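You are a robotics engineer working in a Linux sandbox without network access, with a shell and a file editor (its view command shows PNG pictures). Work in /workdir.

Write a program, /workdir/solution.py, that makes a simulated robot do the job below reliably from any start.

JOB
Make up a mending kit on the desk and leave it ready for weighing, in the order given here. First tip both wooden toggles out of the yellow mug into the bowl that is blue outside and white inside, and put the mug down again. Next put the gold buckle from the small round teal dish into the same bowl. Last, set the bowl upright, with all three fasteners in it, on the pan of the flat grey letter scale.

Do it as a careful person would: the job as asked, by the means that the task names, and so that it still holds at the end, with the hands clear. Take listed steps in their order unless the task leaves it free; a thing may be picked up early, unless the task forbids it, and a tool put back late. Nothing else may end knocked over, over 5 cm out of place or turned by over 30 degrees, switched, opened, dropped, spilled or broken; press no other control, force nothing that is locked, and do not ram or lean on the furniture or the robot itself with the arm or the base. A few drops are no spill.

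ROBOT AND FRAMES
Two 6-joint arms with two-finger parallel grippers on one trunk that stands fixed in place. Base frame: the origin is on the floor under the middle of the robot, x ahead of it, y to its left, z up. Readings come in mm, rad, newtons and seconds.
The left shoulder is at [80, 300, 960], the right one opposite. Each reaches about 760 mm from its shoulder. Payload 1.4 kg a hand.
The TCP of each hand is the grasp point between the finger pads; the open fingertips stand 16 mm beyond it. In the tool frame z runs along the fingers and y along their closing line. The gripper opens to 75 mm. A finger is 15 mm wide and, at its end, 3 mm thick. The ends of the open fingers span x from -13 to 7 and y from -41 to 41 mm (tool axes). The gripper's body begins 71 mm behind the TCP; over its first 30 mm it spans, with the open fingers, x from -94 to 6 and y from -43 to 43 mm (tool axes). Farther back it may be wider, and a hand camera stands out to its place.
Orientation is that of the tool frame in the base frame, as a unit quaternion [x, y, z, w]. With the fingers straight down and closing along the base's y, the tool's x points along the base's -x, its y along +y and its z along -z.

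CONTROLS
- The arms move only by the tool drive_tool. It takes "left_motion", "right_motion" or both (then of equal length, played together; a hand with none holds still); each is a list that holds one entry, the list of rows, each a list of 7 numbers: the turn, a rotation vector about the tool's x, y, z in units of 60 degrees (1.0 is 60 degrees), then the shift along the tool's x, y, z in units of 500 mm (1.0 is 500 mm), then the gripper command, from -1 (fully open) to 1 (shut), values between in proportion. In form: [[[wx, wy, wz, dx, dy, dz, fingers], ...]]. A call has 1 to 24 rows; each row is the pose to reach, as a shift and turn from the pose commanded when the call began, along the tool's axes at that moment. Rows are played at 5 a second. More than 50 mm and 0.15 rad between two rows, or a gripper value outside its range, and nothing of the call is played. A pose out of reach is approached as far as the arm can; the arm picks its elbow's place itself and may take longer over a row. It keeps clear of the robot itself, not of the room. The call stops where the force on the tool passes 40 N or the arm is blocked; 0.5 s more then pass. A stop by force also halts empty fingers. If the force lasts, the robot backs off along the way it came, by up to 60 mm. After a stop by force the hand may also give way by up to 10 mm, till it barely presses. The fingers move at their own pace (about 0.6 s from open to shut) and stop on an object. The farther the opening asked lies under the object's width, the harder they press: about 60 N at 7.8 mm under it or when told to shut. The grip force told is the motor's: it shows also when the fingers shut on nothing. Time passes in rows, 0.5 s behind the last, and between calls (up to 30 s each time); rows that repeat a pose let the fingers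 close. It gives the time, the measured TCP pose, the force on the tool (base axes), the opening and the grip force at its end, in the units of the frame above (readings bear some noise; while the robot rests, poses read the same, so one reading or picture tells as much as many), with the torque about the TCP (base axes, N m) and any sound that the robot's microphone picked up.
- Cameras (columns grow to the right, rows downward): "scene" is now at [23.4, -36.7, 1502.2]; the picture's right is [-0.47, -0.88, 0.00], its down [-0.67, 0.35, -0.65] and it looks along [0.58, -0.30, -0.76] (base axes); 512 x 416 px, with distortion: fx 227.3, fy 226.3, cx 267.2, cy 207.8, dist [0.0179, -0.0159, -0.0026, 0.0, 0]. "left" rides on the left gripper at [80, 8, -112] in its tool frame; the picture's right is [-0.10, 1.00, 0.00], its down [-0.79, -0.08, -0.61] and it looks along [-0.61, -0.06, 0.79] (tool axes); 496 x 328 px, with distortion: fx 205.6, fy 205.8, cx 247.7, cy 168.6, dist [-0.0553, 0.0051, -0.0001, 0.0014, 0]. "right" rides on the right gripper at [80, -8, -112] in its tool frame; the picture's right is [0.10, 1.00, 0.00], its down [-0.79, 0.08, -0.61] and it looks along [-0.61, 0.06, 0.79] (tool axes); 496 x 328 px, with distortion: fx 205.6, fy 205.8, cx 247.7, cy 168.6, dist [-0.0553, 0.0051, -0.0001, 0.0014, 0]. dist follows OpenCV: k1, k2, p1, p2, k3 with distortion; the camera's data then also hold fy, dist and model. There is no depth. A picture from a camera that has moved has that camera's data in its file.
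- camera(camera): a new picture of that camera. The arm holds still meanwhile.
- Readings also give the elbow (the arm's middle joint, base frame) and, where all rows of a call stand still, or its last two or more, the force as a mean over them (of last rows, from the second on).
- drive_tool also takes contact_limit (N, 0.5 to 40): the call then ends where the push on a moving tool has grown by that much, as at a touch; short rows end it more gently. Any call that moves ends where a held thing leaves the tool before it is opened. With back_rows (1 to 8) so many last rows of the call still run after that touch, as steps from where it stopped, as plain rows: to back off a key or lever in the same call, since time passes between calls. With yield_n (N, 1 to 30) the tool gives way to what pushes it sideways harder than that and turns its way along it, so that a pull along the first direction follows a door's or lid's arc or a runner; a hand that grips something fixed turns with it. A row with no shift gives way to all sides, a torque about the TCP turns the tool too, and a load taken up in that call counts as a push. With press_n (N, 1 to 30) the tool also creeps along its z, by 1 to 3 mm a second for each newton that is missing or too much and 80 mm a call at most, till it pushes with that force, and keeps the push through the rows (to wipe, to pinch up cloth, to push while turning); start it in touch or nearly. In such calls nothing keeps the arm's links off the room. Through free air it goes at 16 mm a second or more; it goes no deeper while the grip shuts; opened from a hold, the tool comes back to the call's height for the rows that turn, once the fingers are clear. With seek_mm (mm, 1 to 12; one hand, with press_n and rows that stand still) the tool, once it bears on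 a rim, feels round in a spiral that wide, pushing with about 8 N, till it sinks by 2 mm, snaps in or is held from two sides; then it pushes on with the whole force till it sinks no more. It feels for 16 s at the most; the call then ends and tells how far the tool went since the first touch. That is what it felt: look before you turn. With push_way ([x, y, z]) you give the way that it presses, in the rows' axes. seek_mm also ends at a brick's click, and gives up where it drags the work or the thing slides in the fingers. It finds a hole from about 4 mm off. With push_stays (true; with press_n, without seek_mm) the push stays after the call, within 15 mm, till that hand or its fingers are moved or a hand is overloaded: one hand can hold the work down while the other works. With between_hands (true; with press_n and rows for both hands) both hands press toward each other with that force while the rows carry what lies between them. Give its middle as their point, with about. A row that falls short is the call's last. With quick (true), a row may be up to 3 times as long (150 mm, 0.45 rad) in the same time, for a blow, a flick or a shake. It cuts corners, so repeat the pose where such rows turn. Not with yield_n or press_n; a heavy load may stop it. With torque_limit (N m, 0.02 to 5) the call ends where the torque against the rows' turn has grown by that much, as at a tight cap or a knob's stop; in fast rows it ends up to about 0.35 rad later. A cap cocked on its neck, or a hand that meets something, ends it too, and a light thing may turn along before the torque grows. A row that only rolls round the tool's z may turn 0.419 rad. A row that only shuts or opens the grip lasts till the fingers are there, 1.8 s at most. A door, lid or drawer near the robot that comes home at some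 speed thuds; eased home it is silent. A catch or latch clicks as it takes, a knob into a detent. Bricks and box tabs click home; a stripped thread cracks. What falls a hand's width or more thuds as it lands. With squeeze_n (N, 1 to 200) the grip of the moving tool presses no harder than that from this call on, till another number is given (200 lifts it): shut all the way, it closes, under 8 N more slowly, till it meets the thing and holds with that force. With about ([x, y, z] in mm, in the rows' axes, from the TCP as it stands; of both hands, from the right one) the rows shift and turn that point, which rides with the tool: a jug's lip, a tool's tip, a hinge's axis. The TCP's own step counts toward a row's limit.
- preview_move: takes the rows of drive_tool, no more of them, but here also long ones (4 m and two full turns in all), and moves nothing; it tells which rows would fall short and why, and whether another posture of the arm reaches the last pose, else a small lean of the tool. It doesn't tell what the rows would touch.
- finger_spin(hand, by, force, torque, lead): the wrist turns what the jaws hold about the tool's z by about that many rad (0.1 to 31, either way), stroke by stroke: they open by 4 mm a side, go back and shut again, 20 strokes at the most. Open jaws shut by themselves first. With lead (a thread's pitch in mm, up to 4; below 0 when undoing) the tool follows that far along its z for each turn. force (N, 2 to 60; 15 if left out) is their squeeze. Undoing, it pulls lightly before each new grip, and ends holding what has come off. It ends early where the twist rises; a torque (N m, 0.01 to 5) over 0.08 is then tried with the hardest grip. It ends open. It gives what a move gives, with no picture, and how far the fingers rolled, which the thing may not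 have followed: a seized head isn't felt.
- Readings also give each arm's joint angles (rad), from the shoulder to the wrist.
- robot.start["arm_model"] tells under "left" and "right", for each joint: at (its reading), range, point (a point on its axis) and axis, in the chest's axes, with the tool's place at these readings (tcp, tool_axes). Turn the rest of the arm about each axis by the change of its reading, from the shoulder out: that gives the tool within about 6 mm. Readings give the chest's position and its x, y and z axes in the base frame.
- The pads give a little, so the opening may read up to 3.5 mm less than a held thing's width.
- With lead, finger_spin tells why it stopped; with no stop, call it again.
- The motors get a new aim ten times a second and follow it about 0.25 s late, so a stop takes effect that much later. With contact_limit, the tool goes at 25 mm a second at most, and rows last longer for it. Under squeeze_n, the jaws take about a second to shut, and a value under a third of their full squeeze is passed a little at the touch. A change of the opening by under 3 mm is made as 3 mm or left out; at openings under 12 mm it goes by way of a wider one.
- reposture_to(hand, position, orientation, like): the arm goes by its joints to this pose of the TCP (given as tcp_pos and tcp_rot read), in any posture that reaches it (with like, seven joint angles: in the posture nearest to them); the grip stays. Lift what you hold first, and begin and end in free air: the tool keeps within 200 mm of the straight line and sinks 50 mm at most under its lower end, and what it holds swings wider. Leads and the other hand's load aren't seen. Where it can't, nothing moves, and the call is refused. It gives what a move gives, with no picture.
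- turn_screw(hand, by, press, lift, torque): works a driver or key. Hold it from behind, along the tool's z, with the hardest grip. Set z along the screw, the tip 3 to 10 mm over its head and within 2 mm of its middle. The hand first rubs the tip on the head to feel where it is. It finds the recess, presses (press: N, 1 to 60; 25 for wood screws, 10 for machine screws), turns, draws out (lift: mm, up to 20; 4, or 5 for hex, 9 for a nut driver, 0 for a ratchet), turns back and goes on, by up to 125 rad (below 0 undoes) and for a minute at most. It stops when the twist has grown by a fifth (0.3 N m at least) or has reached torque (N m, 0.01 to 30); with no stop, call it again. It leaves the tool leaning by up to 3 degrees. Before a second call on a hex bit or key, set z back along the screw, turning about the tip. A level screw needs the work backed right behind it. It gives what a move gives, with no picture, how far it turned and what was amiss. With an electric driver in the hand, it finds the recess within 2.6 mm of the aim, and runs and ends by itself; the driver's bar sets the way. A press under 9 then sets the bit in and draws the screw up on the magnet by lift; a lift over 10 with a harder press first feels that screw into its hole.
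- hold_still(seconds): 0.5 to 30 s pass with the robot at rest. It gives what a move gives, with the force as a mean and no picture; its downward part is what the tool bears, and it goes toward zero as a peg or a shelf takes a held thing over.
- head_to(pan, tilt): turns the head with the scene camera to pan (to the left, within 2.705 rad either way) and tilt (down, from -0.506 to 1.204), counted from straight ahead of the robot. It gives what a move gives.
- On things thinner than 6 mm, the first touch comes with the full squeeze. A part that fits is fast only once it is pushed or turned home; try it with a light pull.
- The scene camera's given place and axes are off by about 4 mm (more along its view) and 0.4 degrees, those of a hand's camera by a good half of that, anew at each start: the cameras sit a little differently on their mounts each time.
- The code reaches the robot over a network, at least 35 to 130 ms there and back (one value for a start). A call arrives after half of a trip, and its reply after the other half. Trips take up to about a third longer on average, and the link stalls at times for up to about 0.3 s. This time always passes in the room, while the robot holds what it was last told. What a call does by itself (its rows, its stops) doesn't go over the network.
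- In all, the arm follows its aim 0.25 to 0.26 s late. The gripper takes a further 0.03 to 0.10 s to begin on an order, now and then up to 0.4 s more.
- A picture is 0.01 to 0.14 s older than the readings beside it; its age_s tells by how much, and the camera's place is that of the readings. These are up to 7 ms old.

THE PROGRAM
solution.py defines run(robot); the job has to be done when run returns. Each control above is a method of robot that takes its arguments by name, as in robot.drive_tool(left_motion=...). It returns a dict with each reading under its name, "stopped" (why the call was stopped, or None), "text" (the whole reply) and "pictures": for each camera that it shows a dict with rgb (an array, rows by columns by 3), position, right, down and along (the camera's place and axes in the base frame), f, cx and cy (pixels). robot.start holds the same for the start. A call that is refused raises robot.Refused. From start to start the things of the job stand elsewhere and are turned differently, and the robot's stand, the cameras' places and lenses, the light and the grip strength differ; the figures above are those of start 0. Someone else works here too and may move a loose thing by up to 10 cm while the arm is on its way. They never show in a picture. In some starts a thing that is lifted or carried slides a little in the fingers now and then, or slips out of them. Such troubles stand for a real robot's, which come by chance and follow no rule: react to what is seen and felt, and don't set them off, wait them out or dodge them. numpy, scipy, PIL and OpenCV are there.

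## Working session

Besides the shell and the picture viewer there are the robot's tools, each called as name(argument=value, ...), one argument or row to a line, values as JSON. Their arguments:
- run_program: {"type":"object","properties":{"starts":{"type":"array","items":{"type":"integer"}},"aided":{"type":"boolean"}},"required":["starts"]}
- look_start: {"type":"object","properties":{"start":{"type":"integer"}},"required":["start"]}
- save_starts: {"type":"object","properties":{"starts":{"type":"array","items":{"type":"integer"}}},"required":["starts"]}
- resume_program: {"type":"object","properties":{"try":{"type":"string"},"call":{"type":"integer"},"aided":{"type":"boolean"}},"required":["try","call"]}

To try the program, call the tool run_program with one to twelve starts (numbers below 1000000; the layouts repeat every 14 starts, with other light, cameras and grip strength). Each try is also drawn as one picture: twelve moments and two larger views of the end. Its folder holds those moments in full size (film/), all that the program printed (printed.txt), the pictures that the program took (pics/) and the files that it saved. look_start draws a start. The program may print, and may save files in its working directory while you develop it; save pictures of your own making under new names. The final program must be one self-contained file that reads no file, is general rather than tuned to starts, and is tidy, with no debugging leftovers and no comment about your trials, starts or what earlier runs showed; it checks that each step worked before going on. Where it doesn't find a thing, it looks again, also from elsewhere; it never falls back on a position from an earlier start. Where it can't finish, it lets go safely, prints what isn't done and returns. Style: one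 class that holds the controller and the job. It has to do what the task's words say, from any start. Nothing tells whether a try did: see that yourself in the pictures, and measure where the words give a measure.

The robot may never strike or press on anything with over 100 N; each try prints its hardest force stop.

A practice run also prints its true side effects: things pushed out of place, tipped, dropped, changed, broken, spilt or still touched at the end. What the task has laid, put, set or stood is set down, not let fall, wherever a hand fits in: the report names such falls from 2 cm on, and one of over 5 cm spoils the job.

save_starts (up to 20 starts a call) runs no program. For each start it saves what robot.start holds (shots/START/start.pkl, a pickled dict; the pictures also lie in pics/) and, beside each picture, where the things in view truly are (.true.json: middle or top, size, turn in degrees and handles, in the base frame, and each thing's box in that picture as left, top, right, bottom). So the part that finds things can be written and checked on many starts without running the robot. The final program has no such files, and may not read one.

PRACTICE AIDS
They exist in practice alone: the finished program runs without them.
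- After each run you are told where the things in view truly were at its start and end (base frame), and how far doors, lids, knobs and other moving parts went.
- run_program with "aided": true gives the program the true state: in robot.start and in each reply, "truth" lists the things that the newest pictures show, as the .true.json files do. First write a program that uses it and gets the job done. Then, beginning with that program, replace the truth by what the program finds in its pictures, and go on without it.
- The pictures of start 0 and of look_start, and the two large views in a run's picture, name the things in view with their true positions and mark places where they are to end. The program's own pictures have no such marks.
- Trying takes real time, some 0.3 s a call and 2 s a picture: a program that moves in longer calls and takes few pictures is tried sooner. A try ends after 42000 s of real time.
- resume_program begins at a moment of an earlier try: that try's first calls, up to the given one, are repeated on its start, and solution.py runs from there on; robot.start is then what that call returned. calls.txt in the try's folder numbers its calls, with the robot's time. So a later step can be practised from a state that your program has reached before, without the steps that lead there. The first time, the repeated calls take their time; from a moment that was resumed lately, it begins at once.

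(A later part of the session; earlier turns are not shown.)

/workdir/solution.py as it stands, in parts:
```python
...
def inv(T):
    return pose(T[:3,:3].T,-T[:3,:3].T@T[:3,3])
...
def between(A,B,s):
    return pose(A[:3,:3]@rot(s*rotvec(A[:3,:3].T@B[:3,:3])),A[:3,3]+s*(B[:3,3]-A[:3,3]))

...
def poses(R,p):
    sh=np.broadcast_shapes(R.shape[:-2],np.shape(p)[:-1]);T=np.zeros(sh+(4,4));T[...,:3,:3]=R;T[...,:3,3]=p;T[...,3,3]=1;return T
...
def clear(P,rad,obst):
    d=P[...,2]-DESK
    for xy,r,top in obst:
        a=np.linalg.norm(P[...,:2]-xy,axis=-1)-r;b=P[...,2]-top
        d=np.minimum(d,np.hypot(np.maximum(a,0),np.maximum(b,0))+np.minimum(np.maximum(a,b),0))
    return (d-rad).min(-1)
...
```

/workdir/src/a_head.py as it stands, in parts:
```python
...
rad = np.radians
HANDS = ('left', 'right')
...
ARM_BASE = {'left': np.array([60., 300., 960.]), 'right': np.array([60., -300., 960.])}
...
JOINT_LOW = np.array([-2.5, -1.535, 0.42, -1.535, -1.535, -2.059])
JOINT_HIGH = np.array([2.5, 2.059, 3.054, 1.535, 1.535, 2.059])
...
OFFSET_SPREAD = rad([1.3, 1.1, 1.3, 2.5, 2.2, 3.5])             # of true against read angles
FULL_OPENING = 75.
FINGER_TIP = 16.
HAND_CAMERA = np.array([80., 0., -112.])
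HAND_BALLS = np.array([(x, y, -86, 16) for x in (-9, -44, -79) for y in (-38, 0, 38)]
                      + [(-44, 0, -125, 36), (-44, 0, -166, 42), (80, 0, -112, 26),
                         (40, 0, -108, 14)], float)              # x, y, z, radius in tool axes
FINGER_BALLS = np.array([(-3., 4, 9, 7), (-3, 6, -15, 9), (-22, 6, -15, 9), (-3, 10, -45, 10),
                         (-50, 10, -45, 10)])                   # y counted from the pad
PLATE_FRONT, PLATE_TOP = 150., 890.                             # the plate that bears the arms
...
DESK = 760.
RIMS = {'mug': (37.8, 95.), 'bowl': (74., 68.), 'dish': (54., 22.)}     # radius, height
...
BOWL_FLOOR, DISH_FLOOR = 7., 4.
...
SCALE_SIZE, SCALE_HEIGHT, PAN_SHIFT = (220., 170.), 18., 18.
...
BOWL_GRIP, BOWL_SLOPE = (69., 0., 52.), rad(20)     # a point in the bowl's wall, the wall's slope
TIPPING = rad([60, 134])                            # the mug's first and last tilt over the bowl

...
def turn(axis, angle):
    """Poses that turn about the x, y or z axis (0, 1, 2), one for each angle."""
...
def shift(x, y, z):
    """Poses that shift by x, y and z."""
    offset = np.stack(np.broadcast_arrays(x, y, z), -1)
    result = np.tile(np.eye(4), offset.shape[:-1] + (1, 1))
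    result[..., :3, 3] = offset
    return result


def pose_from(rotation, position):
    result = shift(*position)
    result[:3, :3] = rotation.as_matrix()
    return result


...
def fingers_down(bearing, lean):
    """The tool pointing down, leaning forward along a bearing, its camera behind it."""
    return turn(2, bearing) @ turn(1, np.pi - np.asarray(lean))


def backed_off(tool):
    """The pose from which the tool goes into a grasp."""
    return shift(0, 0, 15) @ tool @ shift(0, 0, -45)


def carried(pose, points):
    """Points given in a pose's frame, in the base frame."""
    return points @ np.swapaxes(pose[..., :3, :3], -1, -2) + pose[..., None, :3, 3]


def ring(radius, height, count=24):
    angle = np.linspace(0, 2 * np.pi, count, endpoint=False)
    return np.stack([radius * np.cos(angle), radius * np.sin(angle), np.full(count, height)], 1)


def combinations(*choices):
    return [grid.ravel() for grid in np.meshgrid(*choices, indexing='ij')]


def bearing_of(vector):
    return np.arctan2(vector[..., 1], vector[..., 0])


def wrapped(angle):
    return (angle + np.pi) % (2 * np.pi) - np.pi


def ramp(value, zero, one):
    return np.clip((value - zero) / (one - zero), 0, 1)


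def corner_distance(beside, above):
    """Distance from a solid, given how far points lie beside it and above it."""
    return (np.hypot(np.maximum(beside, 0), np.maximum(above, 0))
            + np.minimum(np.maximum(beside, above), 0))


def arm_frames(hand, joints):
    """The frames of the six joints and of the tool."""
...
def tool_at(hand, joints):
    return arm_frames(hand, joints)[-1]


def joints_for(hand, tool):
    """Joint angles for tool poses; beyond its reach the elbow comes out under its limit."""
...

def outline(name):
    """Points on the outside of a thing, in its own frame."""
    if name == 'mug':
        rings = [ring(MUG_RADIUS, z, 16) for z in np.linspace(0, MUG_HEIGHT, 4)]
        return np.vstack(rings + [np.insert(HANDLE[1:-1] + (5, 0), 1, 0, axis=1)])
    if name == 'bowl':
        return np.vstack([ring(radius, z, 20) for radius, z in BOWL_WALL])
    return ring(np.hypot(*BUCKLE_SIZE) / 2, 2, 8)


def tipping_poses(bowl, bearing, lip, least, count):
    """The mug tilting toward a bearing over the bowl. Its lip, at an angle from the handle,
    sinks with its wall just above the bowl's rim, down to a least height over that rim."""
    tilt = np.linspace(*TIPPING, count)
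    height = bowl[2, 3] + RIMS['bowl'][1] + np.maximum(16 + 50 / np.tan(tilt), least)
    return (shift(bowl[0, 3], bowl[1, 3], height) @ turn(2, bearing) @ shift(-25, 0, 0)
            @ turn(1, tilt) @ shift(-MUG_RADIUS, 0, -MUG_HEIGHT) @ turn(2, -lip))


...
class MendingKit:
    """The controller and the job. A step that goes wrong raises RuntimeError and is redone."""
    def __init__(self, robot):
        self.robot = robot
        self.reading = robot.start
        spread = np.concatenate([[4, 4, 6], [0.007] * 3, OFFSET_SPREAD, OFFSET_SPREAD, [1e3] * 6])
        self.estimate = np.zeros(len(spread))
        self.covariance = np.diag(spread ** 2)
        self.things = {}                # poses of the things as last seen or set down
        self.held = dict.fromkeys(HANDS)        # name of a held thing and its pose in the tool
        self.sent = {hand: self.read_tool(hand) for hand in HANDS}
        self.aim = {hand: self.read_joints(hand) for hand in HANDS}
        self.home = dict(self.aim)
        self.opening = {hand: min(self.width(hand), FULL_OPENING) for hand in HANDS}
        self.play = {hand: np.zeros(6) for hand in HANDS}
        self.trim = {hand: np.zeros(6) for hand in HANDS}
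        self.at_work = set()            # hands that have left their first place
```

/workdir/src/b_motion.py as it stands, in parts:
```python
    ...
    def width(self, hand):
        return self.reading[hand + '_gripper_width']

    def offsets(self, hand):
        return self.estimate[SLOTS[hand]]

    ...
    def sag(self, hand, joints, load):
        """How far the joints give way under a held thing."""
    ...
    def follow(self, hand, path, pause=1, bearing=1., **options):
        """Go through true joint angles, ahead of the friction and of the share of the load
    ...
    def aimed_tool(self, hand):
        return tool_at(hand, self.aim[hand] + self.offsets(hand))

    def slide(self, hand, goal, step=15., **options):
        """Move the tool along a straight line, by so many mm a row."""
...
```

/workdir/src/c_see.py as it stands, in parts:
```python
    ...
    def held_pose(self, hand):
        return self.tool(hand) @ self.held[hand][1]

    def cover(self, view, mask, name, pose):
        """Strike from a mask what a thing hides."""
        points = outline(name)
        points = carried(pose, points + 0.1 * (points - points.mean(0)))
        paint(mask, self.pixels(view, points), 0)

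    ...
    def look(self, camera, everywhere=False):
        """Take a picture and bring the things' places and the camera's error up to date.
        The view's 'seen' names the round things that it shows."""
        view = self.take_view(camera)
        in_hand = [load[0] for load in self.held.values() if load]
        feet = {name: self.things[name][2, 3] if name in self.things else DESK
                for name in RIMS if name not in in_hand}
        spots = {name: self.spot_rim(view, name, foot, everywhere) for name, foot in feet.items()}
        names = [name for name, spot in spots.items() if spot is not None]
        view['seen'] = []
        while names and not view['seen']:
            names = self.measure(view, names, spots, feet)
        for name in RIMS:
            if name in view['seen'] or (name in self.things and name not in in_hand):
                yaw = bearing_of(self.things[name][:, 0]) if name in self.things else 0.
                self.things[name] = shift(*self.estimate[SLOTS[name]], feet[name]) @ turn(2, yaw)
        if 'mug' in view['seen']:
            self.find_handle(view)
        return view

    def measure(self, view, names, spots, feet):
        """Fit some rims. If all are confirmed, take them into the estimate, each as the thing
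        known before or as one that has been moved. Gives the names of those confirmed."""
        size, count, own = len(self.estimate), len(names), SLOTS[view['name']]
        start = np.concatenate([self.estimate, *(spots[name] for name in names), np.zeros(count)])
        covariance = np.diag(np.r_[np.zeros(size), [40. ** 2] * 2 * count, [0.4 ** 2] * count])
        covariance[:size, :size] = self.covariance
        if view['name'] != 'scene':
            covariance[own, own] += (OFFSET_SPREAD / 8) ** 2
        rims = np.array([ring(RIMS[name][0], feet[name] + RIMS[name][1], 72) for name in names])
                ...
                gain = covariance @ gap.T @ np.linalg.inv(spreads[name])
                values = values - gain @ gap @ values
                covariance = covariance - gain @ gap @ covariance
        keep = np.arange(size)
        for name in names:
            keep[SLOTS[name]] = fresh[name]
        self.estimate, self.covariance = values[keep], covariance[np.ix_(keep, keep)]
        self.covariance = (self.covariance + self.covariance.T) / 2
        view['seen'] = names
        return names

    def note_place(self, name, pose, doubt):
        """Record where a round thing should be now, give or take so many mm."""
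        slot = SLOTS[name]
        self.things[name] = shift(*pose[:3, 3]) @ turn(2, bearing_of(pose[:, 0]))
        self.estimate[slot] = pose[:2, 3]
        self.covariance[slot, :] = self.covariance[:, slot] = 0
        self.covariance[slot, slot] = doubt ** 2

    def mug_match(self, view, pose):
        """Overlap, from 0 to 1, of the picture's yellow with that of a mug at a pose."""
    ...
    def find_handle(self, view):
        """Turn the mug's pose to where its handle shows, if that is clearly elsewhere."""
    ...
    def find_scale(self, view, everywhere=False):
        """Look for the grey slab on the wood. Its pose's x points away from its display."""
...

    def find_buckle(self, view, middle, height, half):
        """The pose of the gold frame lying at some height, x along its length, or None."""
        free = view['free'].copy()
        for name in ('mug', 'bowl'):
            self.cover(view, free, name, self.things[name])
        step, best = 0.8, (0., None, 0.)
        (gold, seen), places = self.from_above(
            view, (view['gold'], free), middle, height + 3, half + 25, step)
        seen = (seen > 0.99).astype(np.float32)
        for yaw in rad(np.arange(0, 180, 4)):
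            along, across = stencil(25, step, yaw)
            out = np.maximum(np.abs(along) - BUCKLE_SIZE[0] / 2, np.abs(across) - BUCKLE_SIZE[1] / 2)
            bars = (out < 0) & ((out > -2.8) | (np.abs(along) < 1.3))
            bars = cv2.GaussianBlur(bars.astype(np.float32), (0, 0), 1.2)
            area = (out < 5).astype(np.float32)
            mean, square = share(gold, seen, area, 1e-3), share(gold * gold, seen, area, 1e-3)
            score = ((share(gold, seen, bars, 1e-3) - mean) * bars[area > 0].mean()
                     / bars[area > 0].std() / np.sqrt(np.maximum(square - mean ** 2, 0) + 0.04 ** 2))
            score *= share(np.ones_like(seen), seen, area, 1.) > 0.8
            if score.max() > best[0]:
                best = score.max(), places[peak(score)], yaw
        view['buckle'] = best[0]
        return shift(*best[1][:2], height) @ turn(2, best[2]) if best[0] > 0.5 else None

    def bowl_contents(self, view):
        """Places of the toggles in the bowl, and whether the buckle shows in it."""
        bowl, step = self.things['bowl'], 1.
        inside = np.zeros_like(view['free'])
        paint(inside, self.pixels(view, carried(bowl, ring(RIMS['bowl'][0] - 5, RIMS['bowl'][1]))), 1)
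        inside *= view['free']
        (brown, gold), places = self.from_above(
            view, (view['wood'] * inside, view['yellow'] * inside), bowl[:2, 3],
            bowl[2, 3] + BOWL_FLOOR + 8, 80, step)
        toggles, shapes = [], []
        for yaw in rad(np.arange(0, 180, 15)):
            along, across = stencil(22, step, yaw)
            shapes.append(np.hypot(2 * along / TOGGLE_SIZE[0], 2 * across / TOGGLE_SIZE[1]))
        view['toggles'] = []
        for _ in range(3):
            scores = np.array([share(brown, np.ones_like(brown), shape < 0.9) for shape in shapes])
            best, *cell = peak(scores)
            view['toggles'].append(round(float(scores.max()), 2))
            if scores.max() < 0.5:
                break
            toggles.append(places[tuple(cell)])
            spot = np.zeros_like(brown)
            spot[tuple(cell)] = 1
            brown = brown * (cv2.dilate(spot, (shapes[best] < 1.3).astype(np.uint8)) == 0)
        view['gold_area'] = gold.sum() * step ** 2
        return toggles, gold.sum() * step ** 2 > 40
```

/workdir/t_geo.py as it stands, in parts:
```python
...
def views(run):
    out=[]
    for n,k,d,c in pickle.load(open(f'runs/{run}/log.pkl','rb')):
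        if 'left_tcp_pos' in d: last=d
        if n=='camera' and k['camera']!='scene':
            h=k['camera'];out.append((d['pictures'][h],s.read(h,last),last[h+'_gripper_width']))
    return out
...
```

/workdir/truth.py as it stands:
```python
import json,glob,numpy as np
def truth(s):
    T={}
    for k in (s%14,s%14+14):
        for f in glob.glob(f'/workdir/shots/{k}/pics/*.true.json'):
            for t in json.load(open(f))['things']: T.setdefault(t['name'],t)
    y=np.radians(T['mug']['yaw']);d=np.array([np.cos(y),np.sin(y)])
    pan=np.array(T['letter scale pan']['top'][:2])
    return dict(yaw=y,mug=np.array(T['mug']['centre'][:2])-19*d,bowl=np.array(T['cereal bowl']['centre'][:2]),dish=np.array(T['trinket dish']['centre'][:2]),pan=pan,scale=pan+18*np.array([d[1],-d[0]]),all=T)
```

```bash
cd /workdir && cat > src/d_plan.py <<'E'

    # ------------------------------------------------------------------ room to move

    def margin(self, hand, joints, load):
        """How far true joint angles, and the commands for them, stay within the limits."""
        read = joints - self.offsets(hand)
        both = np.stack([read, read - self.sag(hand, read, load)])
        room = np.minimum(both - JOINT_LOW, JOINT_HIGH - both) * (1, 1, 0.4, 1, 1, 1)
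        return room.min(axis=(0, -1))

    def distance(self, points, names):
        """How far points are from the robot's plate and from the things named."""
        gaps = [corner_distance(points[..., 0] - PLATE_FRONT, points[..., 2] - PLATE_TOP)]
        if 'desk' in names:
            gaps.append(points[..., 2] - DESK - 5)
        for name in names & self.things.keys():
            x, y, z = np.moveaxis(carried(np.linalg.inv(self.things[name]), points), -1, 0)
            if name == 'scale':
                beside = np.maximum(np.abs(x) - SCALE_SIZE[0] / 2, np.abs(y) - SCALE_SIZE[1] / 2)
                gaps.append(corner_distance(beside, z))
            if name == 'mug':
                gaps.append(corner_distance(np.maximum(np.abs(x - 56) - 20, np.abs(y) - 8), z - 84))
            if name in RIMS:
                gaps.append(corner_distance(np.hypot(x, y) - RIMS[name][0] - 1, z - RIMS[name][1]))
        return np.min(gaps, axis=0)

    def clearance(self, hand, joints, load, touching=()):
        """The least gap round an arm and its load. Fingers and load may touch what is named."""
        *frames, tool = arm_frames(hand, joints)
        elbow, wrist = frames[2][..., None, :3, 3], frames[3][..., None, :3, 3]
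        body = np.concatenate([carried(tool, HAND_BALLS[:, :3]), wrist, (elbow + wrist) / 2], -2)
        radii = np.r_[HAND_BALLS[:, 3], 42, 45]
        opening = 20 if load else WORK_OPENING if touching else FULL_OPENING
        finger = FINGER_BALLS[:, :3] + (0, opening / 2, 0)
        ends, sizes = np.vstack([finger, finger * (1, -1, 1)]), np.tile(FINGER_BALLS[:, 3], 2)
        names = {'desk', 'scale', *RIMS}
        if load:
            names.discard(load[0])
            ends = np.vstack([ends, carried(load[1], outline(load[0]))])
            sizes = np.pad(sizes, (0, len(ends) - len(sizes)))
        ends = carried(tool, ends)
        *frames, tool = arm_frames(other_than(hand), self.home[other_than(hand)])
        others = np.vstack([carried(tool, np.array([(0, 0, -20), (-44, 0, -110), HAND_CAMERA])),
                            frames[3][:3, 3], frames[2][:3, 3]])
        apart = np.linalg.norm(body[..., None, :] - others, axis=-1) - (65, 90, 45, 70, 80)
        return np.min([(self.distance(body, names) - radii).min(-1),
                       (self.distance(ends, names - set(touching)) - sizes).min(-1),
                       (apart.min(-1) - radii).min(-1)], axis=0)

    def strain(self, hand, tools, load=None, touching=()):
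        """A cost for each row of tool poses: nought with room to spare, or up to IMPOSSIBLE."""
        joints = joints_for(hand, tools)
        margin = self.margin(hand, joints, load).min(1)
        gap = np.zeros_like(margin)
        gap[margin > 0] = self.clearance(hand, joints[margin > 0], load, touching).min(1)
        return 3 * ramp(margin, rad(9), 0) ** 2 + 3 * ramp(gap, 25, 0) ** 2 + IMPOSSIBLE * (gap < 2)

    def route(self, hand, goal, land=True):
        """True joint angles from here to a tool pose, lifted just over what lies between."""
        load, start = self.held[hand], self.aimed_tool(hand)
        ends = joints_for(hand, np.array([start, goal]))
        count = int(max(np.linalg.norm(goal[:3, 3] - start[:3, 3]) / (18 if load else 28),
                        np.abs(ends[1] - ends[0]).max() / 0.09)) + 2
        tools = tool_at(hand, np.linspace(*ends, count))
        tools[:, 2, 3] = np.linspace(start[2, 3], goal[2, 3], count)
        lifts = np.arange(0, 141, 5.)
        joints = np.clip(joints_for(hand, shift(0, 0, lifts[:, None]) @ tools),
                         JOINT_LOW + self.offsets(hand), JOINT_HIGH + self.offsets(hand))
        needed = np.minimum(self.clearance(hand, joints, load), 18).argmax(0)
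        apart = np.abs(np.arange(count) - np.arange(count)[:, None])
        levels = (needed - 4 * np.maximum(apart - 1, 0)).max(1)
        return np.vstack([joints[levels[0]:0:-3, 0][::-1], joints[levels, np.arange(count)],
                          *([joints[levels[-1]:0:-3, -1], ends[1]] if land else [])])

    # ------------------------------------------------------------------ plans
    # A plan is a cost and a row of tool poses: the first in free air, the last at the work.

    def plan_view(self, hand, point, slope, side):
        """The camera looks down on a point at some slope, from some angle beside the arm."""
        aside, lean, steep, reach = combinations(
            rad(np.arange(-60, 61, 15)), rad(np.arange(0, 51, 10)), rad(np.arange(30, 71, 8)),
            (170., 210., 260., 320.))
        tools = (shift(*point) @ turn(2, bearing_of(point - ARM_BASE[hand]) + aside)
                 @ turn(1, steep) @ shift(-reach, 0, 0) @ turn(1, -steep)
                 @ fingers_down(0, lean) @ shift(*-HAND_CAMERA))[:, None]
        return cheapest(self.strain(hand, tools) + ((rad(68) - steep - lean) / rad(12)) ** 2
                        + ((steep - slope) / rad(15)) ** 2 + ((aside - side) / rad(35)) ** 2
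                        + ((reach - 200) / 100) ** 2, tools)

    def plan_mug(self, hand):
        """A grasp by the handle, or else by the rim, from which the mug can be tipped out."""
        spot, side, lean = combinations(rad(np.arange(60, 301, 15)), (-1, 1), rad([45, 54]))
        grasps = np.vstack([shift(59, 0, 62) @ fingers_down(np.pi, rad([45, 55])),
                            turn(2, spot) @ shift(37.5, 0, 80) @ fingers_down(side * np.pi / 2, lean)])
        tools = way_in(self.things['mug'] @ grasps)
        cost = self.strain(hand, tools, None, ['mug']) + 0.3 * twist(hand, tools)
        cost[2:] += 3
        total = np.full(len(cost), IMPOSSIBLE)
        for i in np.argsort(cost)[:12]:
            if cost[i] < total.min():
                total[i] = cost[i] + self.plan_tipping(hand, grasps[i])[0]
        return cheapest(total, tools)

    def plan_tipping(self, hand, grasp):
        """Tipping the mug over the bowl, toward whichever bearing the wrist allows."""
        bearing, lip, least = combinations(rad(np.arange(0, 360, 10)), rad(np.arange(-30, 31, 15)),
                                           (-8., 8., 24., 40.))
        lip = wrapped(lip + bearing_of(grasp[:, 2]))
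        ways = np.array([bearing, lip, least])[..., None]
        tools = tipping_poses(self.things['bowl'], *ways) @ grasp
        load = 'mug', np.linalg.inv(grasp)
        joints = joints_for(hand, tools[:, ::3])
        standing = joints_for(hand, self.things['mug'] @ grasp)
        halfway = tool_at(hand, (joints[:, 0] + standing) / 2) @ load[1]
        return cheapest(self.strain(hand, tools[:, ::3], load, ['bowl']) + (least + 8) / 25
                        + 0.3 * np.linalg.norm(joints[:, 0] - standing, axis=1)
                        + 0.3 * (np.diff(joints, axis=1) ** 2).sum((1, 2))
                        + IMPOSSIBLE * (halfway[:, 2, 2] < np.cos(TILTS[0]))
                        + IMPOSSIBLE * (np.abs(lip) < rad(60)), tools)

    def plan_buckle(self, hand):
        """A pinch of the buckle, best by its long sides, the fingertips on what it lies on."""
        quarter, lean = combinations(np.arange(4), rad(np.arange(0, 36, 5)))
        tools = way_in(self.things['buckle'] @ shift(0, 0, 5 * np.sin(lean))
                       @ fingers_down(quarter * np.pi / 2, lean)
                       @ shift(3 - 5 * ramp(lean, 0, rad(20)), 0, -FINGER_TIP))
        return cheapest(self.strain(hand, tools, None, ['dish', 'desk']) + 0.3 * twist(hand, tools)
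                        + 0.7 * (quarter % 2) + 6 * lean ** 2 + self.plan_laying(hand)[0], tools)

    def plan_laying(self, hand):
        """The fingertips go just over the bowl's floor, away from the toggles."""
        spots = np.vstack([ring(0, 0, 1), ring(8, 0, 8), ring(16, 0, 12)])
        room = np.linalg.norm(spots[:, None] - np.vstack([*self.toggles, (0, 0, 30)]), axis=2).min(1)
        spot = carried(self.things['bowl'], spots)[room.argmax()] + (0, 0, BOWL_FLOOR + 9)
        aside, lean = combinations(rad(np.arange(-45, 46, 15)), rad(np.arange(15, 41, 5)))
        tools = (shift(*spot) @ fingers_down(bearing_of(spot - ARM_BASE[hand]) + aside, lean)
                 @ shift(-4, 0, -FINGER_TIP))
        tools = way_down(tools, 80)
        return cheapest(self.strain(hand, tools, None, ['bowl']) + aside ** 2 + 4 * lean ** 2, tools)

    def plan_bowl(self, hand):
        """A grasp of the bowl's wall from which the bowl can be stood on the pan."""
        plans = []
        for side, lean in zip(*combinations((-1, 1), rad([0, 15, 30, 45]))):
            grasp = shift(*BOWL_GRIP) @ turn(1, BOWL_SLOPE) @ fingers_down(side * np.pi / 2, lean)
            tools = way_in(self.things['bowl'] @ turn(2, rad(np.arange(0, 360, 7.5))) @ grasp)
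            cost, tools = cheapest(self.strain(hand, tools, None, ['bowl'])
                                   + 0.3 * twist(hand, tools) + 2 * lean ** 2, tools)
            plans.append((cost + self.plan_weighing(hand, grasp, tools[-1])[0], tools))
        return cheapest(*zip(*plans))

    def plan_weighing(self, hand, grasp, start):
        """The bowl comes down on the pan's middle, or a little nearer if that is beyond reach."""
        pan = self.pan()
        yaw, short = combinations(rad(np.arange(0, 360, 7.5)), np.arange(0, 25, 6.))
        tools = way_down(shift(*pan) @ turn(2, bearing_of(ARM_BASE[hand] - pan)) @ shift(short, 0, 0)
                         @ turn(2, yaw) @ grasp, 22)
        effort = np.linalg.norm(joints_for(hand, tools[:, 0]) - joints_for(hand, start), axis=1)
        return cheapest(self.strain(hand, tools, ('bowl', np.linalg.inv(grasp)), ['scale', 'desk'])
                        + 0.5 * effort + (short / 13) ** 2, tools)

    def plan_return(self, hand):
        """A held thing goes back to where it stood, or beside that if room is lacking."""
        name, in_tool = self.held[hand]
        x, y = combinations(*[np.arange(-30, 31, 10.)] * 2)
        tools = way_down(shift(x, y, 0) @ self.things[name] @ np.linalg.inv(in_tool), 25)
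        cost = self.strain(hand, tools, self.held[hand], ['desk', 'dish', 'scale'][:3 - 2 * (name == 'mug')])
        return cheapest(np.minimum(cost, 10) + np.hypot(x, y) / 15, tools)

    def pan(self):
        return (self.things['scale'] @ shift(PAN_SHIFT, 0, 0))[:3, 3]
E
cat > src/e_job.py <<'E'

    # ------------------------------------------------------------------ handling

    def swung(self, hand, toward, most):
        """The tool's first pose, with only the arm's base turned toward some joint angles."""
        joints = self.home[hand] + self.offsets(hand)
        joints[0] += np.clip(toward[0] - joints[0], -most, most)
        return tool_at(hand, joints)

    def park(self, hand):
        """Take an arm back, the way that it came, to near its first place."""
        if hand in self.at_work:
            joints = self.joints(hand)
            self.opening[hand] = FULL_OPENING
            for most in (rad(22), rad(7)):
                self.follow(hand, self.route(hand, self.swung(hand, joints, most), land=False))
            self.at_work.remove(hand)

    def travel(self, hand, goal):
        """Take a hand to a tool pose. An arm first swings clear of whatever it stands beside."""
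        self.park(other_than(hand))
        if hand not in self.at_work:
            self.at_work.add(hand)
            gate = self.swung(hand, joints_for(hand, goal), rad(22))
            self.follow(hand, self.route(hand, gate, land=False), pause=0)
        self.follow(hand, self.route(hand, goal))

    def choose(self, plan):
        """The hand that suits a plan best, with a liking for the one that is at work."""
        costs = {hand: plan(hand)[0] for hand in HANDS}
        hand = min(HANDS, key=lambda hand: costs[hand] - 1.5 * (hand in self.at_work))
        if costs[hand] >= IMPOSSIBLE:
            raise RuntimeError('neither hand can get there')
        return hand

    def require(self, *names):
        for name in names:
            if name not in self.things:
                raise RuntimeError(f'the {name} was not found')

    def survey(self):
        """Find the things; where one does not show, look from elsewhere."""
        pan, tilt = self.reading['head pan, tilt']
        missing = {'scale', *RIMS} - set(self.look('scene', everywhere=True)['seen'])
        for hand in HANDS:
            if missing & RIMS.keys():
                missing -= set(self.look(hand, everywhere=True)['seen'])
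        for turned in (0.5, -0.5, 1.1, -1.1):
            if missing:
                self.reading = self.robot.head_to(pan=float(np.clip(pan + turned, -2.7, 2.7)),
                                                  tilt=0.9)
                missing -= set(self.look('scene', everywhere=True)['seen'])
        if abs(self.reading['head pan, tilt'][0] - pan) > 0.1:
            self.reading = self.robot.head_to(pan=float(pan), tilt=float(tilt))
        for hand in HANDS:
            if missing:
                self.travel(hand, shift(0, 0, 60) @ self.swung(hand, [pan], rad(22)))
                for camera in ('scene', hand):
                    missing -= set(self.look(camera, everywhere=True)['seen'])
                self.park(hand)

    def inspect(self, name, hand=None, slope=rad(42), side=0.):
        """A hand camera's view of a thing from close by, following it if it has been moved."""
        for further in (0, 0, 0.7, -0.7):
            point = self.things[name][:3, 3] + (0, 0, RIMS[name][1] if name in RIMS else 0)

            def plan(hand):
                return self.plan_view(hand, point, slope, side + further)

            looker = hand if hand and plan(hand)[0] < IMPOSSIBLE else self.choose(plan)
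            self.opening[looker] = FULL_OPENING
            self.travel(looker, plan(looker)[1][0])
            view = self.look(looker)
            if name not in view['seen']:
                self.look('scene', everywhere=True)
            elif np.linalg.norm(self.things[name][:2, 3] - point[:2]) < 45:
                return view
        raise RuntimeError(f'the {name} does not show from close by')

    def sighted(self, hand, name):
        """Look whether a thing is where it is thought to be, and correct its place if it isn't."""
        for camera in ('scene',) if self.held[hand] and self.held[hand][0] == 'mug' else (hand, 'scene'):
            view = self.look(camera)
            if name in view['seen'] or (name == 'mug' and camera == hand
                                        and self.mug_match(view, self.things[name]) > 0.75):
                return True
        return False

    def close_in(self, hand, name, plan):
        """Go to a plan's first pose, till the thing is seen to lie as planned. Gives its poses."""
        for _ in range(4):
            cost, tools = plan(hand)
            if cost >= IMPOSSIBLE:
                raise RuntimeError(f'the {hand} hand cannot get at the {name}')
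            planned_for = self.things[name]
            self.travel(hand, tools[0])
            self.settle(hand)
            if not self.sighted(hand, name):
                raise RuntimeError(f'the {name} is lost from sight')
            corrected = self.things[name] @ np.linalg.inv(planned_for) @ tools
            if np.linalg.norm(corrected[-1, :3, 3] - tools[-1, :3, 3]) < 12:
                self.slide(hand, corrected[0])
                return corrected
        raise RuntimeError(f'the {name} does not stay in its place')

    def pick_up(self, name, plan):
        """Grasp a thing with the hand that suits the plan and lift it a little. Gives the hand."""
        hand = self.choose(plan)
        forward = bearing_of(plan(hand)[1][-1, :3, 2] - plan(hand)[1][-1, :3, 0])
        side = wrapped(forward - bearing_of(self.things[name][:3, 3] - ARM_BASE[hand]))
        self.inspect(name, hand, side=np.clip(side / 2, -0.5, 0.5))
        if self.choose(plan) != hand:
            hand = self.inspect(name, other_than(hand))['name']
        self.opening[hand] = FULL_OPENING
        tool = self.close_in(hand, name, plan)[-1]
        self.fingers(hand, WORK_OPENING, pause=2)
        self.slide(hand, shift(0, 0, 5 * (name == 'buckle')) @ tool, step=8)
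        self.settle(hand)
        if name == 'buckle':
            self.slide(hand, shift(0, 0, -6) @ tool, step=4)
        self.fingers(hand, 0)
        self.held[hand] = name, np.linalg.solve(tool, self.things[name])
        self.check_hold(hand)
        self.slide(hand, shift(0, 0, 25) @ tool, step=6)
        self.settle(hand, 4)
        self.check_hold(hand)
        return hand

    def holds(self, hand):
        least, most = GRIP_WIDTHS[self.held[hand][0]]
        return least < self.width(hand) < most

    def check_hold(self, hand):
        if not self.holds(hand):
            raise RuntimeError(f'the {hand} hand has no hold of the {self.held[hand][0]}')

    def set_down(self, hand, tools):
        """Lower a held thing from a plan's first pose to its last, let go and back off."""
        name = self.held[hand][0]
        self.slide(hand, shift(0, 0, 2) @ tools[-1], step=6)
        self.settle(hand, 3)
        self.check_hold(hand)
        if name != 'buckle':
            self.slide(hand, shift(0, 0, -3) @ tools[-1], bearing=0., pause=2)
        place = tools[-1] @ self.held[hand][1]
        self.held[hand] = None
        self.fingers(hand, self.width(hand) + 12, pause=3)
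        if name == 'buckle':
            self.slide(hand, tools[0])
        else:
            self.note_place(name, place, 6.)
            self.fingers(hand, WORK_OPENING, pause=2)
            self.slide(hand, way_in(tools[-1])[0], step=10)

    def put_back(self, hand):
        tools = self.plan_return(hand)[1]
        self.travel(hand, tools[0])
        self.set_down(hand, tools)

    def let_go(self):
        """After trouble: set down what is still held, free the fingers, and clear the view."""
        for hand in list(self.at_work):
            if self.held[hand]:
                self.fingers(hand, 0)
            if self.held[hand] and self.holds(hand):
                self.put_back(hand)
            else:
                if self.held[hand]:
                    self.note_loss(hand)
                self.fingers(hand, WORK_OPENING)
                self.slide(hand, way_in(self.aimed_tool(hand))[0], step=10)
            self.park(hand)

    def note_loss(self, hand):
        """A thing has left the fingers: it is to be looked for under them."""
        name, pose = self.held[hand][0], self.held_pose(hand)
        self.held[hand] = None
        over_scale = 'scale' in self.things and np.all(
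            np.abs(np.linalg.solve(self.things['scale'], pose)[:2, 3]) < np.array(SCALE_SIZE) / 2)
        pose[2, 3] = DESK + SCALE_HEIGHT * over_scale
        if name == 'buckle':
            self.things[name] = shift(*pose[:3, 3])
        else:
            self.note_place(name, pose, 30.)

    # ------------------------------------------------------------------ the job

    def tip_toggles(self):
        self.require('mug', 'bowl')
        hand = self.pick_up('mug', self.plan_mug)
        grasp = np.linalg.inv(self.held[hand][1])
        tools = self.close_in(hand, 'bowl', lambda hand: self.plan_tipping(hand, grasp))
        joints = joints_for(hand, tools)
        self.follow(hand, joints, pause=5)
        self.follow(hand, joints[::-2])
        self.put_back(hand)

    def lay_buckle(self):
        self.require('dish', 'bowl')
        hand = self.pick_up('buckle', self.plan_buckle)
        self.set_down(hand, self.close_in(hand, 'bowl', self.plan_laying))

    def weigh_bowl(self):
        self.require('bowl', 'scale')
        hand = self.pick_up('bowl', self.plan_bowl)
        self.set_down(hand, self.close_in(hand, 'scale', lambda hand: self.plan_weighing(
            hand, np.linalg.inv(self.held[hand][1]), self.tool(hand))))

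    def look_into_bowl(self, buckle):
        """Whether the bowl holds both toggles and, if asked, the buckle; seen from up to three sides."""
        self.require('bowl')
        for side in (0., 0.8, -0.8):
            view = self.inspect('bowl', slope=rad(62), side=side)
            self.toggles, gold = self.bowl_contents(view)
            if gold if buckle else len(self.toggles) >= 2:
                return True
        return False

    def toggles_are_in(self):
        return self.look_into_bowl(buckle=False)

    def buckle_is_in(self):
        return self.look_into_bowl(buckle=True)

    def bowl_is_on_pan(self):
        self.require('bowl', 'scale')
        self.inspect('bowl', slope=rad(50))
        self.look('scene')
        off = self.things['bowl'][:3, 3] - self.pan()
        return abs(off[2]) < 5 and np.linalg.norm(off) < 36

    def achieve(self, step, is_done):
        """Do a step till it is seen to be done, some times at the most."""
        troubled = False
        for _ in range(5):
            try:
                if troubled:
                    self.let_go()
                    self.survey()
                    if is_done():
                        return True
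                step()
                if is_done():
                    return True
                troubled = False
            except (RuntimeError, self.robot.Refused) as trouble:
                print(f'Trouble: {trouble}')
                troubled = True
        return False

    def run(self):
        steps = [('tip both toggles into the bowl', self.tip_toggles, self.toggles_are_in),
                 ('put the buckle into the bowl', self.lay_buckle, self.buckle_is_in),
                 ('set the bowl on the scale', self.weigh_bowl, self.bowl_is_on_pan)]
        self.survey()
        while steps and self.achieve(*steps[0][1:]):
            steps.pop(0)
        if not steps:
            print('The mending kit stands on the scale.')
            return
        try:
            self.let_go()
        except (RuntimeError, self.robot.Refused) as trouble:
            print(f'Trouble: {trouble}')
        print('Not done: ' + '; '.join(step[0] for step in steps))


def run(robot):
    MendingKit(robot).run()
E
python3 - <<'E'
p='src/a_head.py';s=open(p).read()
a=s.index("def backed_off");b=s.index("def carried")
s=s[:a]+'''def way_in(tools):
    """For each grasp, the pose from which the tool goes into it, and the grasp itself."""
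    return np.stack([shift(0, 0, 15) @ tools @ shift(0, 0, -50), tools], -3)


def way_down(tools, height):
    return np.stack([shift(0, 0, height) @ tools, tools], -3)


def cheapest(costs, choices):
    best = np.argmin(costs)
    return costs[best], choices[best]


def other_than(hand):
    return HANDS[hand == 'left']


'''+s[b:]
s=s.replace('''def outline(name):''','''def twist(hand, tools):
    """How far the wrist is swung and rolled at the end of each row of tool poses."""
    return np.linalg.norm(joints_for(hand, tools[:, -1])[:, 4:], axis=1)


def outline(name):''')
s=s.replace("def tipping_poses(bowl, bearing, lip, least, count):","def tipping_poses(bowl, bearing, lip, least):")
s=s.replace("    tilt = np.linspace(*TIPPING, count)\n","").replace("50 / np.tan(tilt), least","50 / np.tan(TILTS), least").replace("@ turn(1, tilt) @ shift(-MUG","@ turn(1, TILTS) @ shift(-MUG")
s=s.replace("TIPPING = rad([60, 134])                            # the mug's first and last tilt over the bowl",
"""TILTS = rad(np.linspace(60, 134, 19))               # of the mug, on its way over the bowl
GRIP_WIDTHS = {'mug': (1.5, 30.), 'bowl': (1.5, 20.), 'buckle': (2., 42.)}
IMPOSSIBLE = 100.                                   # the cost of a plan that cannot be followed""")
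s=s.replace("FULL_OPENING = 75.","FULL_OPENING, WORK_OPENING = 75., 46.")
s=s.replace("        self.sent = {","        self.toggles = []               # their places, from the bowl's floor\n        self.sent = {")
open(p,'w').write(s)
p='src/c_see.py';s=open(p).read()
s=s.replace('''        view['seen'] = []
''','''        view['seen'], dish = [], self.things.get('dish')
''')
s=s.replace('''            self.find_handle(view)
        return view
''','''            self.find_handle(view)
        if camera == 'scene' and self.find_scale(view, everywhere):
            view['seen'].append('scale')
        if 'dish' in view['seen'] and dish is None:
            self.things['buckle'] = self.things['dish'] @ shift(0, 0, DISH_FLOOR)
        elif dish is not None and self.things['buckle'][2, 3] == DESK + DISH_FLOOR:
            self.things['buckle'] = shift(*(self.things['dish'] - dish)[:3, 3]) @ self.things['buckle']
        if camera != 'scene' and dish is not None and 'buckle' not in in_hand:
            if self.find_buckle(view):
                view['seen'].append('buckle')
        return view
''')
s=s.replace("        view['seen'] = names\n","        view['seen'] = list(names)\n")
s=s.replace('''    def find_buckle(self, view, middle, height, half):
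        """The pose of the gold frame lying at some height, x along its length, or None."""
        free = view['free'].copy()
        for name in ('mug', 'bowl'):
            self.cover(view, free, name, self.things[name])
''','''    def find_buckle(self, view):
        """Look for the buckle in the dish and, if it has left that, round its last place."""
        last = self.things['buckle']
        areas = [(self.things['dish'][:3, 3] + (0, 0, DISH_FLOOR), 32)] * ('dish' in view['seen'])
        areas += [(last[:3, 3], 130)] * int(last[2, 3] != DESK + DISH_FLOOR)
        for middle, half in areas:
            pose = self.match_buckle(view, middle, middle[2], half)
            if pose is not None:
                self.things['buckle'] = pose @ turn(2, np.pi * (pose[:, 0] @ last[:, 0] < 0))
                return True
        return False

    def match_buckle(self, view, middle, height, half):
        """The pose of the gold frame lying at some height, x along its length, or None."""
        free = view['free'].copy()
        for name in {'mug', 'bowl'} & self.things.keys():
            self.cover(view, free, name, self.things[name])
''')
s=s.replace("toggles.append(places[tuple(cell)])","toggles.append((places[tuple(cell)] - bowl[:3, 3]) * (1, 1, 0))")
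open(p,'w').write(s)
E
cat > dev/tail.py <<'E'


# ---- dev logging
import pickle as _pk, traceback as _tb, time as _time
np.set_printoptions(precision=1, suppress=True, linewidth=200)
_log, _txt = [], []
def _say(*a): _txt.append(' '.join(str(x) for x in a))
class _Spy:
    def __init__(s, r): s._r = r; s.start = r.start; s.Refused = r.Refused; s.n = 0; s.truth = r.start.get('truth'); s.pics = 0
    def __getattr__(s, name):
        f = getattr(s._r, name)
        def call(**kw):
            s.n += 1
            out = f(**kw)
            if name == 'camera': s.truth = out.get('truth')
            if out.get('stopped'): _say('  STOP', s.n, out['text'][:400].replace('\n', ' | '))
            for l in out['text'].splitlines():
                if 'sound' in l or 'heard' in l or 'microphone' in l: _say('  SOUND', s.n, l)
            _log.append((name, kw, {k: v for k, v in out.items() if k != 'pictures'}))
            return out
        return call
_N = {'mug': 'mug', 'bowl': 'cereal bowl', 'dish': 'trinket dish', 'buckle': 'belt buckle', 'scale': 'letter scale pan'}
_views = []
class _Dev(MendingKit):
    def look(self, camera, everywhere=False):
        state = _pk.dumps({k: v for k, v in self.__dict__.items() if k != 'robot'})
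        v = MendingKit.look(self, camera, everywhere)
        _views.append((self.robot.n, camera, everywhere, state, {k: v[k] for k in ('rgb', 'position', 'right', 'down', 'along', 'f', 'fy', 'cx', 'cy', 'dist') if k in v}, self.robot.truth))
        o = f'#{self.robot.n} look {camera}:'
        T = {t['name']: t for t in self.robot.truth or []}
        for n in v['seen']:
            p = self.pan() if n == 'scale' else self.things[n][:3, 3]
            t = T.get(_N[n])
            if t is None: o += f' {n}@{p[:2].round()}'; continue
            c = np.array((t.get('centre') or t['top'])[:2], float)
            y = rad(t.get('yaw', 0))
            if n == 'mug': c -= 19 * np.array([np.cos(y), np.sin(y)])
            o += f' {n}{(p[:2] - c).round()}'
            if n in ('mug', 'buckle'): o += '%+.0fdeg' % np.degrees(wrapped(bearing_of(self.things[n][:, 0]) - y))
        for k in ('scale', 'buckle'):
            if k in v: o += f' ({k} {v[k]:.2f})'
        if camera != 'scene' and 'mug' in self.things and not self.held[camera]: o += f" (match {self.mug_match(v, self.things['mug']):.2f})"
        _say(o)
        return v
    def bowl_contents(self, view):
        r = MendingKit.bowl_contents(self, view)
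        _say('  contents', view.get('toggles'), view.get('gold_area'), np.array(r[0])[:, :2].round().tolist() if r[0] else [], r[1]); return r
    def settle(self, hand, tolerance=2.):
        e0 = (self.tool(hand) - self.aimed_tool(hand))[:3, 3]; n = self.robot.n
        MendingKit.settle(self, hand, tolerance)
        _say(f'#{n} settle {hand} {e0} -> {(self.tool(hand) - self.aimed_tool(hand))[:3, 3]} in {self.robot.n - n} tcp {self.tool(hand)[:3, 3].round()}')
    def fingers(self, hand, opening, pause=3, **o):
        e0 = (self.tool(hand) - self.aimed_tool(hand))[:3, 3]
        MendingKit.fingers(self, hand, opening, pause, **o)
        _say(f"#{self.robot.n} fingers {hand} {opening:.0f} -> {self.width(hand)} err {e0} -> {(self.tool(hand) - self.aimed_tool(hand))[:3, 3]} F {self.reading.get(hand + '_wrist_force')}")
    def pick_up(self, name, plan):
        _say('PICK', name, 't', self.reading['clock']); h = MendingKit.pick_up(self, name, plan)
        _say('  offsets', h, np.degrees(self.offsets(h)), 'lean %.0f' % np.degrees(np.arccos(-self.tool(h)[2, 2])), 'w', self.width(h)); return h
    def let_go(self):
        _say('LET GO', self.robot.n); MendingKit.let_go(self)
def run(robot):
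    k = _Dev(_Spy(robot))
    try: k.run()
    except Exception: print(_tb.format_exc()[-900:])
    finally:
        _say('END t', k.reading['clock'], 'calls', k.robot.n)
        open('log.txt', 'w').write('\n'.join(_txt) + '\n'); _pk.dump(_log, open('log.pkl', 'wb')); _pk.dump(_views, open('views.pkl', 'wb'))
E
cat > build.sh <<'E'
#!/bin/bash
cd /workdir; cat src/a_head.py src/b_motion.py src/c_see.py src/d_plan.py src/e_job.py > solution.py
[ "$1" = dev ] && cat dev/tail.py >> solution.py
python3 -c "import ast;ast.parse(open('/workdir/solution.py').read())" && wc -l solution.py
E
chmod +x build.sh; ./build.sh dev
cat > t_mock.py <<'E'
# kinematic dry run: perfect robot, perfect sight; checks planning code paths
import sys,pickle,time,numpy as np,cv2,types
exec(''.join(open(f'src/{f}.py').read() for f in('a_head','b_motion','c_see','d_plan','e_job')))
from truth import truth
np.set_printoptions(precision=0,suppress=True,linewidth=200)
class Mock:
    Refused=type('Refused',(Exception,),{})
    def __init__(s,d): s.start=d;s.r={k:v for k,v in d.items() if k!='pictures'};s.n=0;s.rows=0;s.worst=1e9
    def drive_tool(s,**kw):
        for h in HANDS:
            if h+'_motion' in kw:
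                rows=np.array(kw[h+'_motion'][0]);assert 1<=len(rows)<=24
                T0=pose_from(Rotation.from_quat(s.r[h+'_tcp_rot']),s.r[h+'_tcp_pos']) if not hasattr(s,h) else getattr(s,h)
                for r in rows:
                    T=T0@pose_from(Rotation.from_rotvec(r[:3]*rad(60)),r[3:6]*500);q=joints_for(h,T)
                    q=q+s.k.sag(h,q,s.k.held[h]); s.trace.append((h,q,s.k.held[h]))
                setattr(s,h,T);T=tool_at(h,q);s.r=dict(s.r);s.r[h+'_tcp_pos']=T[:3,3];s.r[h+'_tcp_rot']=Rotation.from_matrix(T[:3,:3]).as_quat()
                s.r[h+'_gripper_width']=max((1-rows[-1,6])*37.5,13);s.n+=1;s.rows+=len(rows)
        s.r['stopped']=None;s.r['text']='';return s.r
class K(MendingKit):
    def look(s,camera,everywhere=False): return dict(name=camera,seen=['mug','bowl','dish','scale','buckle'])
    def bowl_contents(s,v): return [np.array([10.,0,0]),np.array([0,12.,0])],True
    def pick_up(s,n,p):
        h=MendingKit.pick_up(s,n,p);s.o+=f' {n}:{h}';return h
    def travel(s,h,g):
        s.robot.trace.clear();MendingKit.travel(s,h,g)
        tr=s.robot.trace;gap=min(s.clearance(h,q,l) for h,q,l in tr[3:]) if len(tr)>3 else 99;m=min(s.margin(h,q,l) for h,q,l in tr)
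        top=max([(tool_at(h,q)@l[1])[2,3] for h,q,l in tr if l]+[0])
        s.o+=f' [{gap:.0f},{np.degrees(m):.0f}'+(f',z{top-760:.0f}' if top else '')+']'
def kit(s):
    d=pickle.load(open(f'shots/{s}/start.pkl','rb'));t=truth(s);R=Mock(d);R.trace=[]
    k=K(R);R.k=k;k.o=''
    k.things=dict(mug=shift(*t['mug'],DESK)@turn(2,t['yaw']),bowl=shift(*t['bowl'],DESK),dish=shift(*t['dish'],DESK),scale=shift(*t['scale'],778)@turn(2,t['yaw']+np.pi/2))
    b=t['all']['belt buckle'];k.things['buckle']=shift(*b['centre'][:2],764)@turn(2,rad(b['yaw']));return k
if __name__=='__main__':
  for s in range(14):
    k=kit(s);t0=time.time();k.run();print(s,k.o,k.robot.n,k.robot.rows,f'{time.time()-t0:.1f}s')
E
python3 t_mock.py 2>&1 | grep -v "^The mending"
```

```text
1245 solution.py
0  [55,23] [32,23] mug:right [13,20,z112] [14,20,z108] [24,21] [27,20] [40,19] buckle:right [20,20,z98] [63,21] [61,21] [35,22] bowl:right [12,8,z39] [55,6] 64 407 1.5s
1  [55,15] [32,15] mug:right [11,21,z124] [12,21,z122] [17,14] [29,14] [40,20] buckle:left [18,9,z96] [67,6] [63,6] [35,19] bowl:left [12,8,z49] [59,12] 68 430 1.4s
2  [55,18] [32,18] mug:right [9,22,z124] [11,22,z126] [21,17] [25,17] [30,11] buckle:right [21,11,z97] [56,17] [61,17] [33,15] bowl:right [13,7,z38] [60,11] 64 414 1.5s
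3  [58,25] [32,14] mug:right [17,0,z123] [17,0,z128] [17,8] [36,8] [40,7] buckle:left [21,5,z99] [63,7] [49,11] [32,23] bowl:right [11,5,z36] [59,10] 72 455 1.5s
4  [25,6] [13,10] mug:left [13,10,z106] [16,10,z105] [37,17] [24,9] [31,9] buckle:left [18,13,z96] [56,17] [61,17] [35,15] bowl:left [13,10,z36] [46,6] 66 438 2.6s
5  [56,13] [32,13] mug:right [13,9,z112] [13,9,z106] [23,16] [27,16] [40,9] buckle:right [21,11,z99] [56,16] [61,16] [33,16] bowl:right [14,7,z38] [60,11] 62 398 0.9s
6  [51,10] [25,10] mug:left [14,9,z109] [12,8,z105] [33,12] [41,12] [40,11] buckle:left [22,10,z97] [82,11] [29,13] [32,22] bowl:right [14,6,z58] [55,11] 66 422 1.0s
7  [59,11] [32,11] mug:right [13,11,z107] [12,11,z100] [21,8] [23,8] [37,12] buckle:right [21,10,z96] [58,8] [52,8] [34,21] bowl:left [12,9,z35] [59,12] 65 409 0.8s
8  [55,17] [32,17] mug:right [13,21,z111] [13,21,z108] [19,13] [38,13] [40,13] buckle:right [18,13,z97] [56,13] [61,13] [34,17] bowl:right [13,8,z36] [60,11] 63 401 0.8s
9  [74,9] [32,9] mug:right [13,11,z112] [12,11,z105] [20,10] [31,10] [40,10] buckle:right [21,11,z97] [58,10] [49,10] [34,11] bowl:left [11,9,z53] [59,12] 66 421 0.8s
10  [32,24] [32,5] mug:right [10,8,z123] [14,8,z129] [20,6] [21,10] [41,16] buckle:left [15,15,z94] [67,12] [22,12] [35,14] bowl:right [13,9,z37] [56,8] 69 454 1.1s
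11  [55,17] [32,17] mug:right [13,22,z112] [13,22,z108] [20,18] [27,18] [40,14] buckle:right [21,15,z99] [56,18] [61,18] [31,14] bowl:right [13,11,z38] [48,6] 62 389 0.8s
12  [59,11] [32,11] mug:right [13,12,z110] [12,12,z110] [28,9] [44,9] [31,7] buckle:right [22,7,z98] [103,9] [55,9] [34,12] bowl:left [12,5,z35] [60,9] 66 412 0.7s
13  [59,8] [25,8] mug:left [14,16,z109] [12,16,z106] [28,14] [25,14] [34,12] buckle:left [18,13,z99] [63,14] [17,14] [32,15] bowl:right [13,9,z35] [55,14] 65 411 1.2s
```

```bash
cd /workdir && ./build.sh dev
```

```text
1245 solution.py
```

run_program(
  starts=[8],
  aided=true,
)

```text
start 8: the program ran to its end; ended at 202 s after 121 calls; force stops 0; side effects: none; picture: runs/006_start8/film.png
truly, at the start (base frame, mm): mug middle [593.0, -212.0, 807.0], turned -139.0 degrees; cereal bowl middle [473.0, -112.0, 794.0], turned 103.0 degrees; belt buckle middle [343.0, 101.0, 766.0], turned -139.0 degrees; letter scale pan top [710.0, -1.0, 778.0], turned -139.0 degrees; sewing machine switch middle [406.0, 335.0, 795.0], turned to -0.0 degrees (shut 0.0, open 20.0); sewing speed dial middle [395.0, 368.0, 875.0], turned to 0.0 degrees (shut 0.0, open 70.0); handwheel middle [497.0, 365.0, 975.0], turned to -0.0 degrees (shut 0.0, open 360.0); thread spool middle [372.0, 325.0, 787.0], turned -96.0 degrees; empty bobbin middle [316.0, 382.0, 766.0], turned -139.0 degrees; sewing machine middle [361.0, 521.0, 926.0], turned -49.0 degrees; stapler arm middle [743.0, 264.0, 801.0], turned to -0.0 degrees (shut 0.0, open 9.0); stapler middle [744.0, 265.0, 776.0], turned -129.0 degrees; sewing machine cord middle [651.0, 487.0, 775.0]; trinket dish middle [343.0, 101.0, 771.0], turned -139.0 degrees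; letter scale tare button middle [601.0, 41.0, 779.0], slid to -0.0 (shut 0.0, open 2.0); letter scale middle [699.0, 13.0, 769.0], turned -139.0 degrees
truly, at the end (base frame, mm): mug middle [596.0, -207.0, 807.0], turned -139.0 degrees; cereal bowl middle [473.0, -112.0, 794.0], turned 103.0 degrees; wooden toggle middle [479.0, -115.0, 773.0], turned 80.0 degrees; wooden toggle middle [450.0, -114.0, 773.0], turned 98.0 degrees; belt buckle middle [471.0, -96.0, 776.0], turned -157.0 degrees; letter scale pan top [710.0, -1.0, 778.0], turned -139.0 degrees; sewing machine switch middle [406.0, 335.0, 795.0], turned to -0.0 degrees (shut 0.0, open 20.0); sewing speed dial middle [395.0, 368.0, 875.0], turned to 0.0 degrees (shut 0.0, open 70.0); handwheel middle [497.0, 365.0, 975.0], turned to -0.0 degrees (shut 0.0, open 360.0); thread spool middle [372.0, 325.0, 787.0], turned -96.0 degrees; empty bobbin middle [316.0, 382.0, 766.0], turned -139.0 degrees; sewing machine middle [361.0, 521.0, 926.0], turned -49.0 degrees; stapler arm middle [743.0, 264.0, 801.0], turned to -0.0 degrees (shut 0.0, open 9.0); stapler middle [744.0, 265.0, 776.0], turned -129.0 degrees; sewing machine cord middle [651.0, 487.0, 775.0]; trinket dish middle [343.0, 101.0, 771.0], turned -139.0 degrees
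truly, parts that move: sewing machine switch turns from 0 (shut) to 20 (open) degrees: -0 at the start, -0 to -0 on the way, -0 at the end; sewing speed dial turns from 0 (shut) to 70 (open) degrees: 0 at the start, 0 to 0 on the way, 0 at the end; handwheel turns from 0 (shut) to 360 (open) degrees: -0 at the start, -0 to -0 on the way, -0 at the end; stapler arm turns from 0 (shut) to 9 (open) degrees: -0 at the start, -0 to -0 on the way, -0 at the end; letter scale tare button slides from 0 (shut) to 2 (open) mm: -0 at the start, -0 to -0 on the way, -0 at the end; stitch selector turns from 0 (shut) to 70 (open) degrees: 0 at the start, 0 to 0 on the way, 0 at the end; winder spindle turns from 0 (shut) to 360 (open) degrees: 0 at the start, 0 to 0 on the way, 0 at the end
Trouble: the bowl is lost from sight
Trouble: the bowl is lost from sight
Trouble: the bowl is lost from sight
Trouble: the bowl is lost from sight
Trouble: the bowl is lost from sight
Not done: set the bowl on the scale
```

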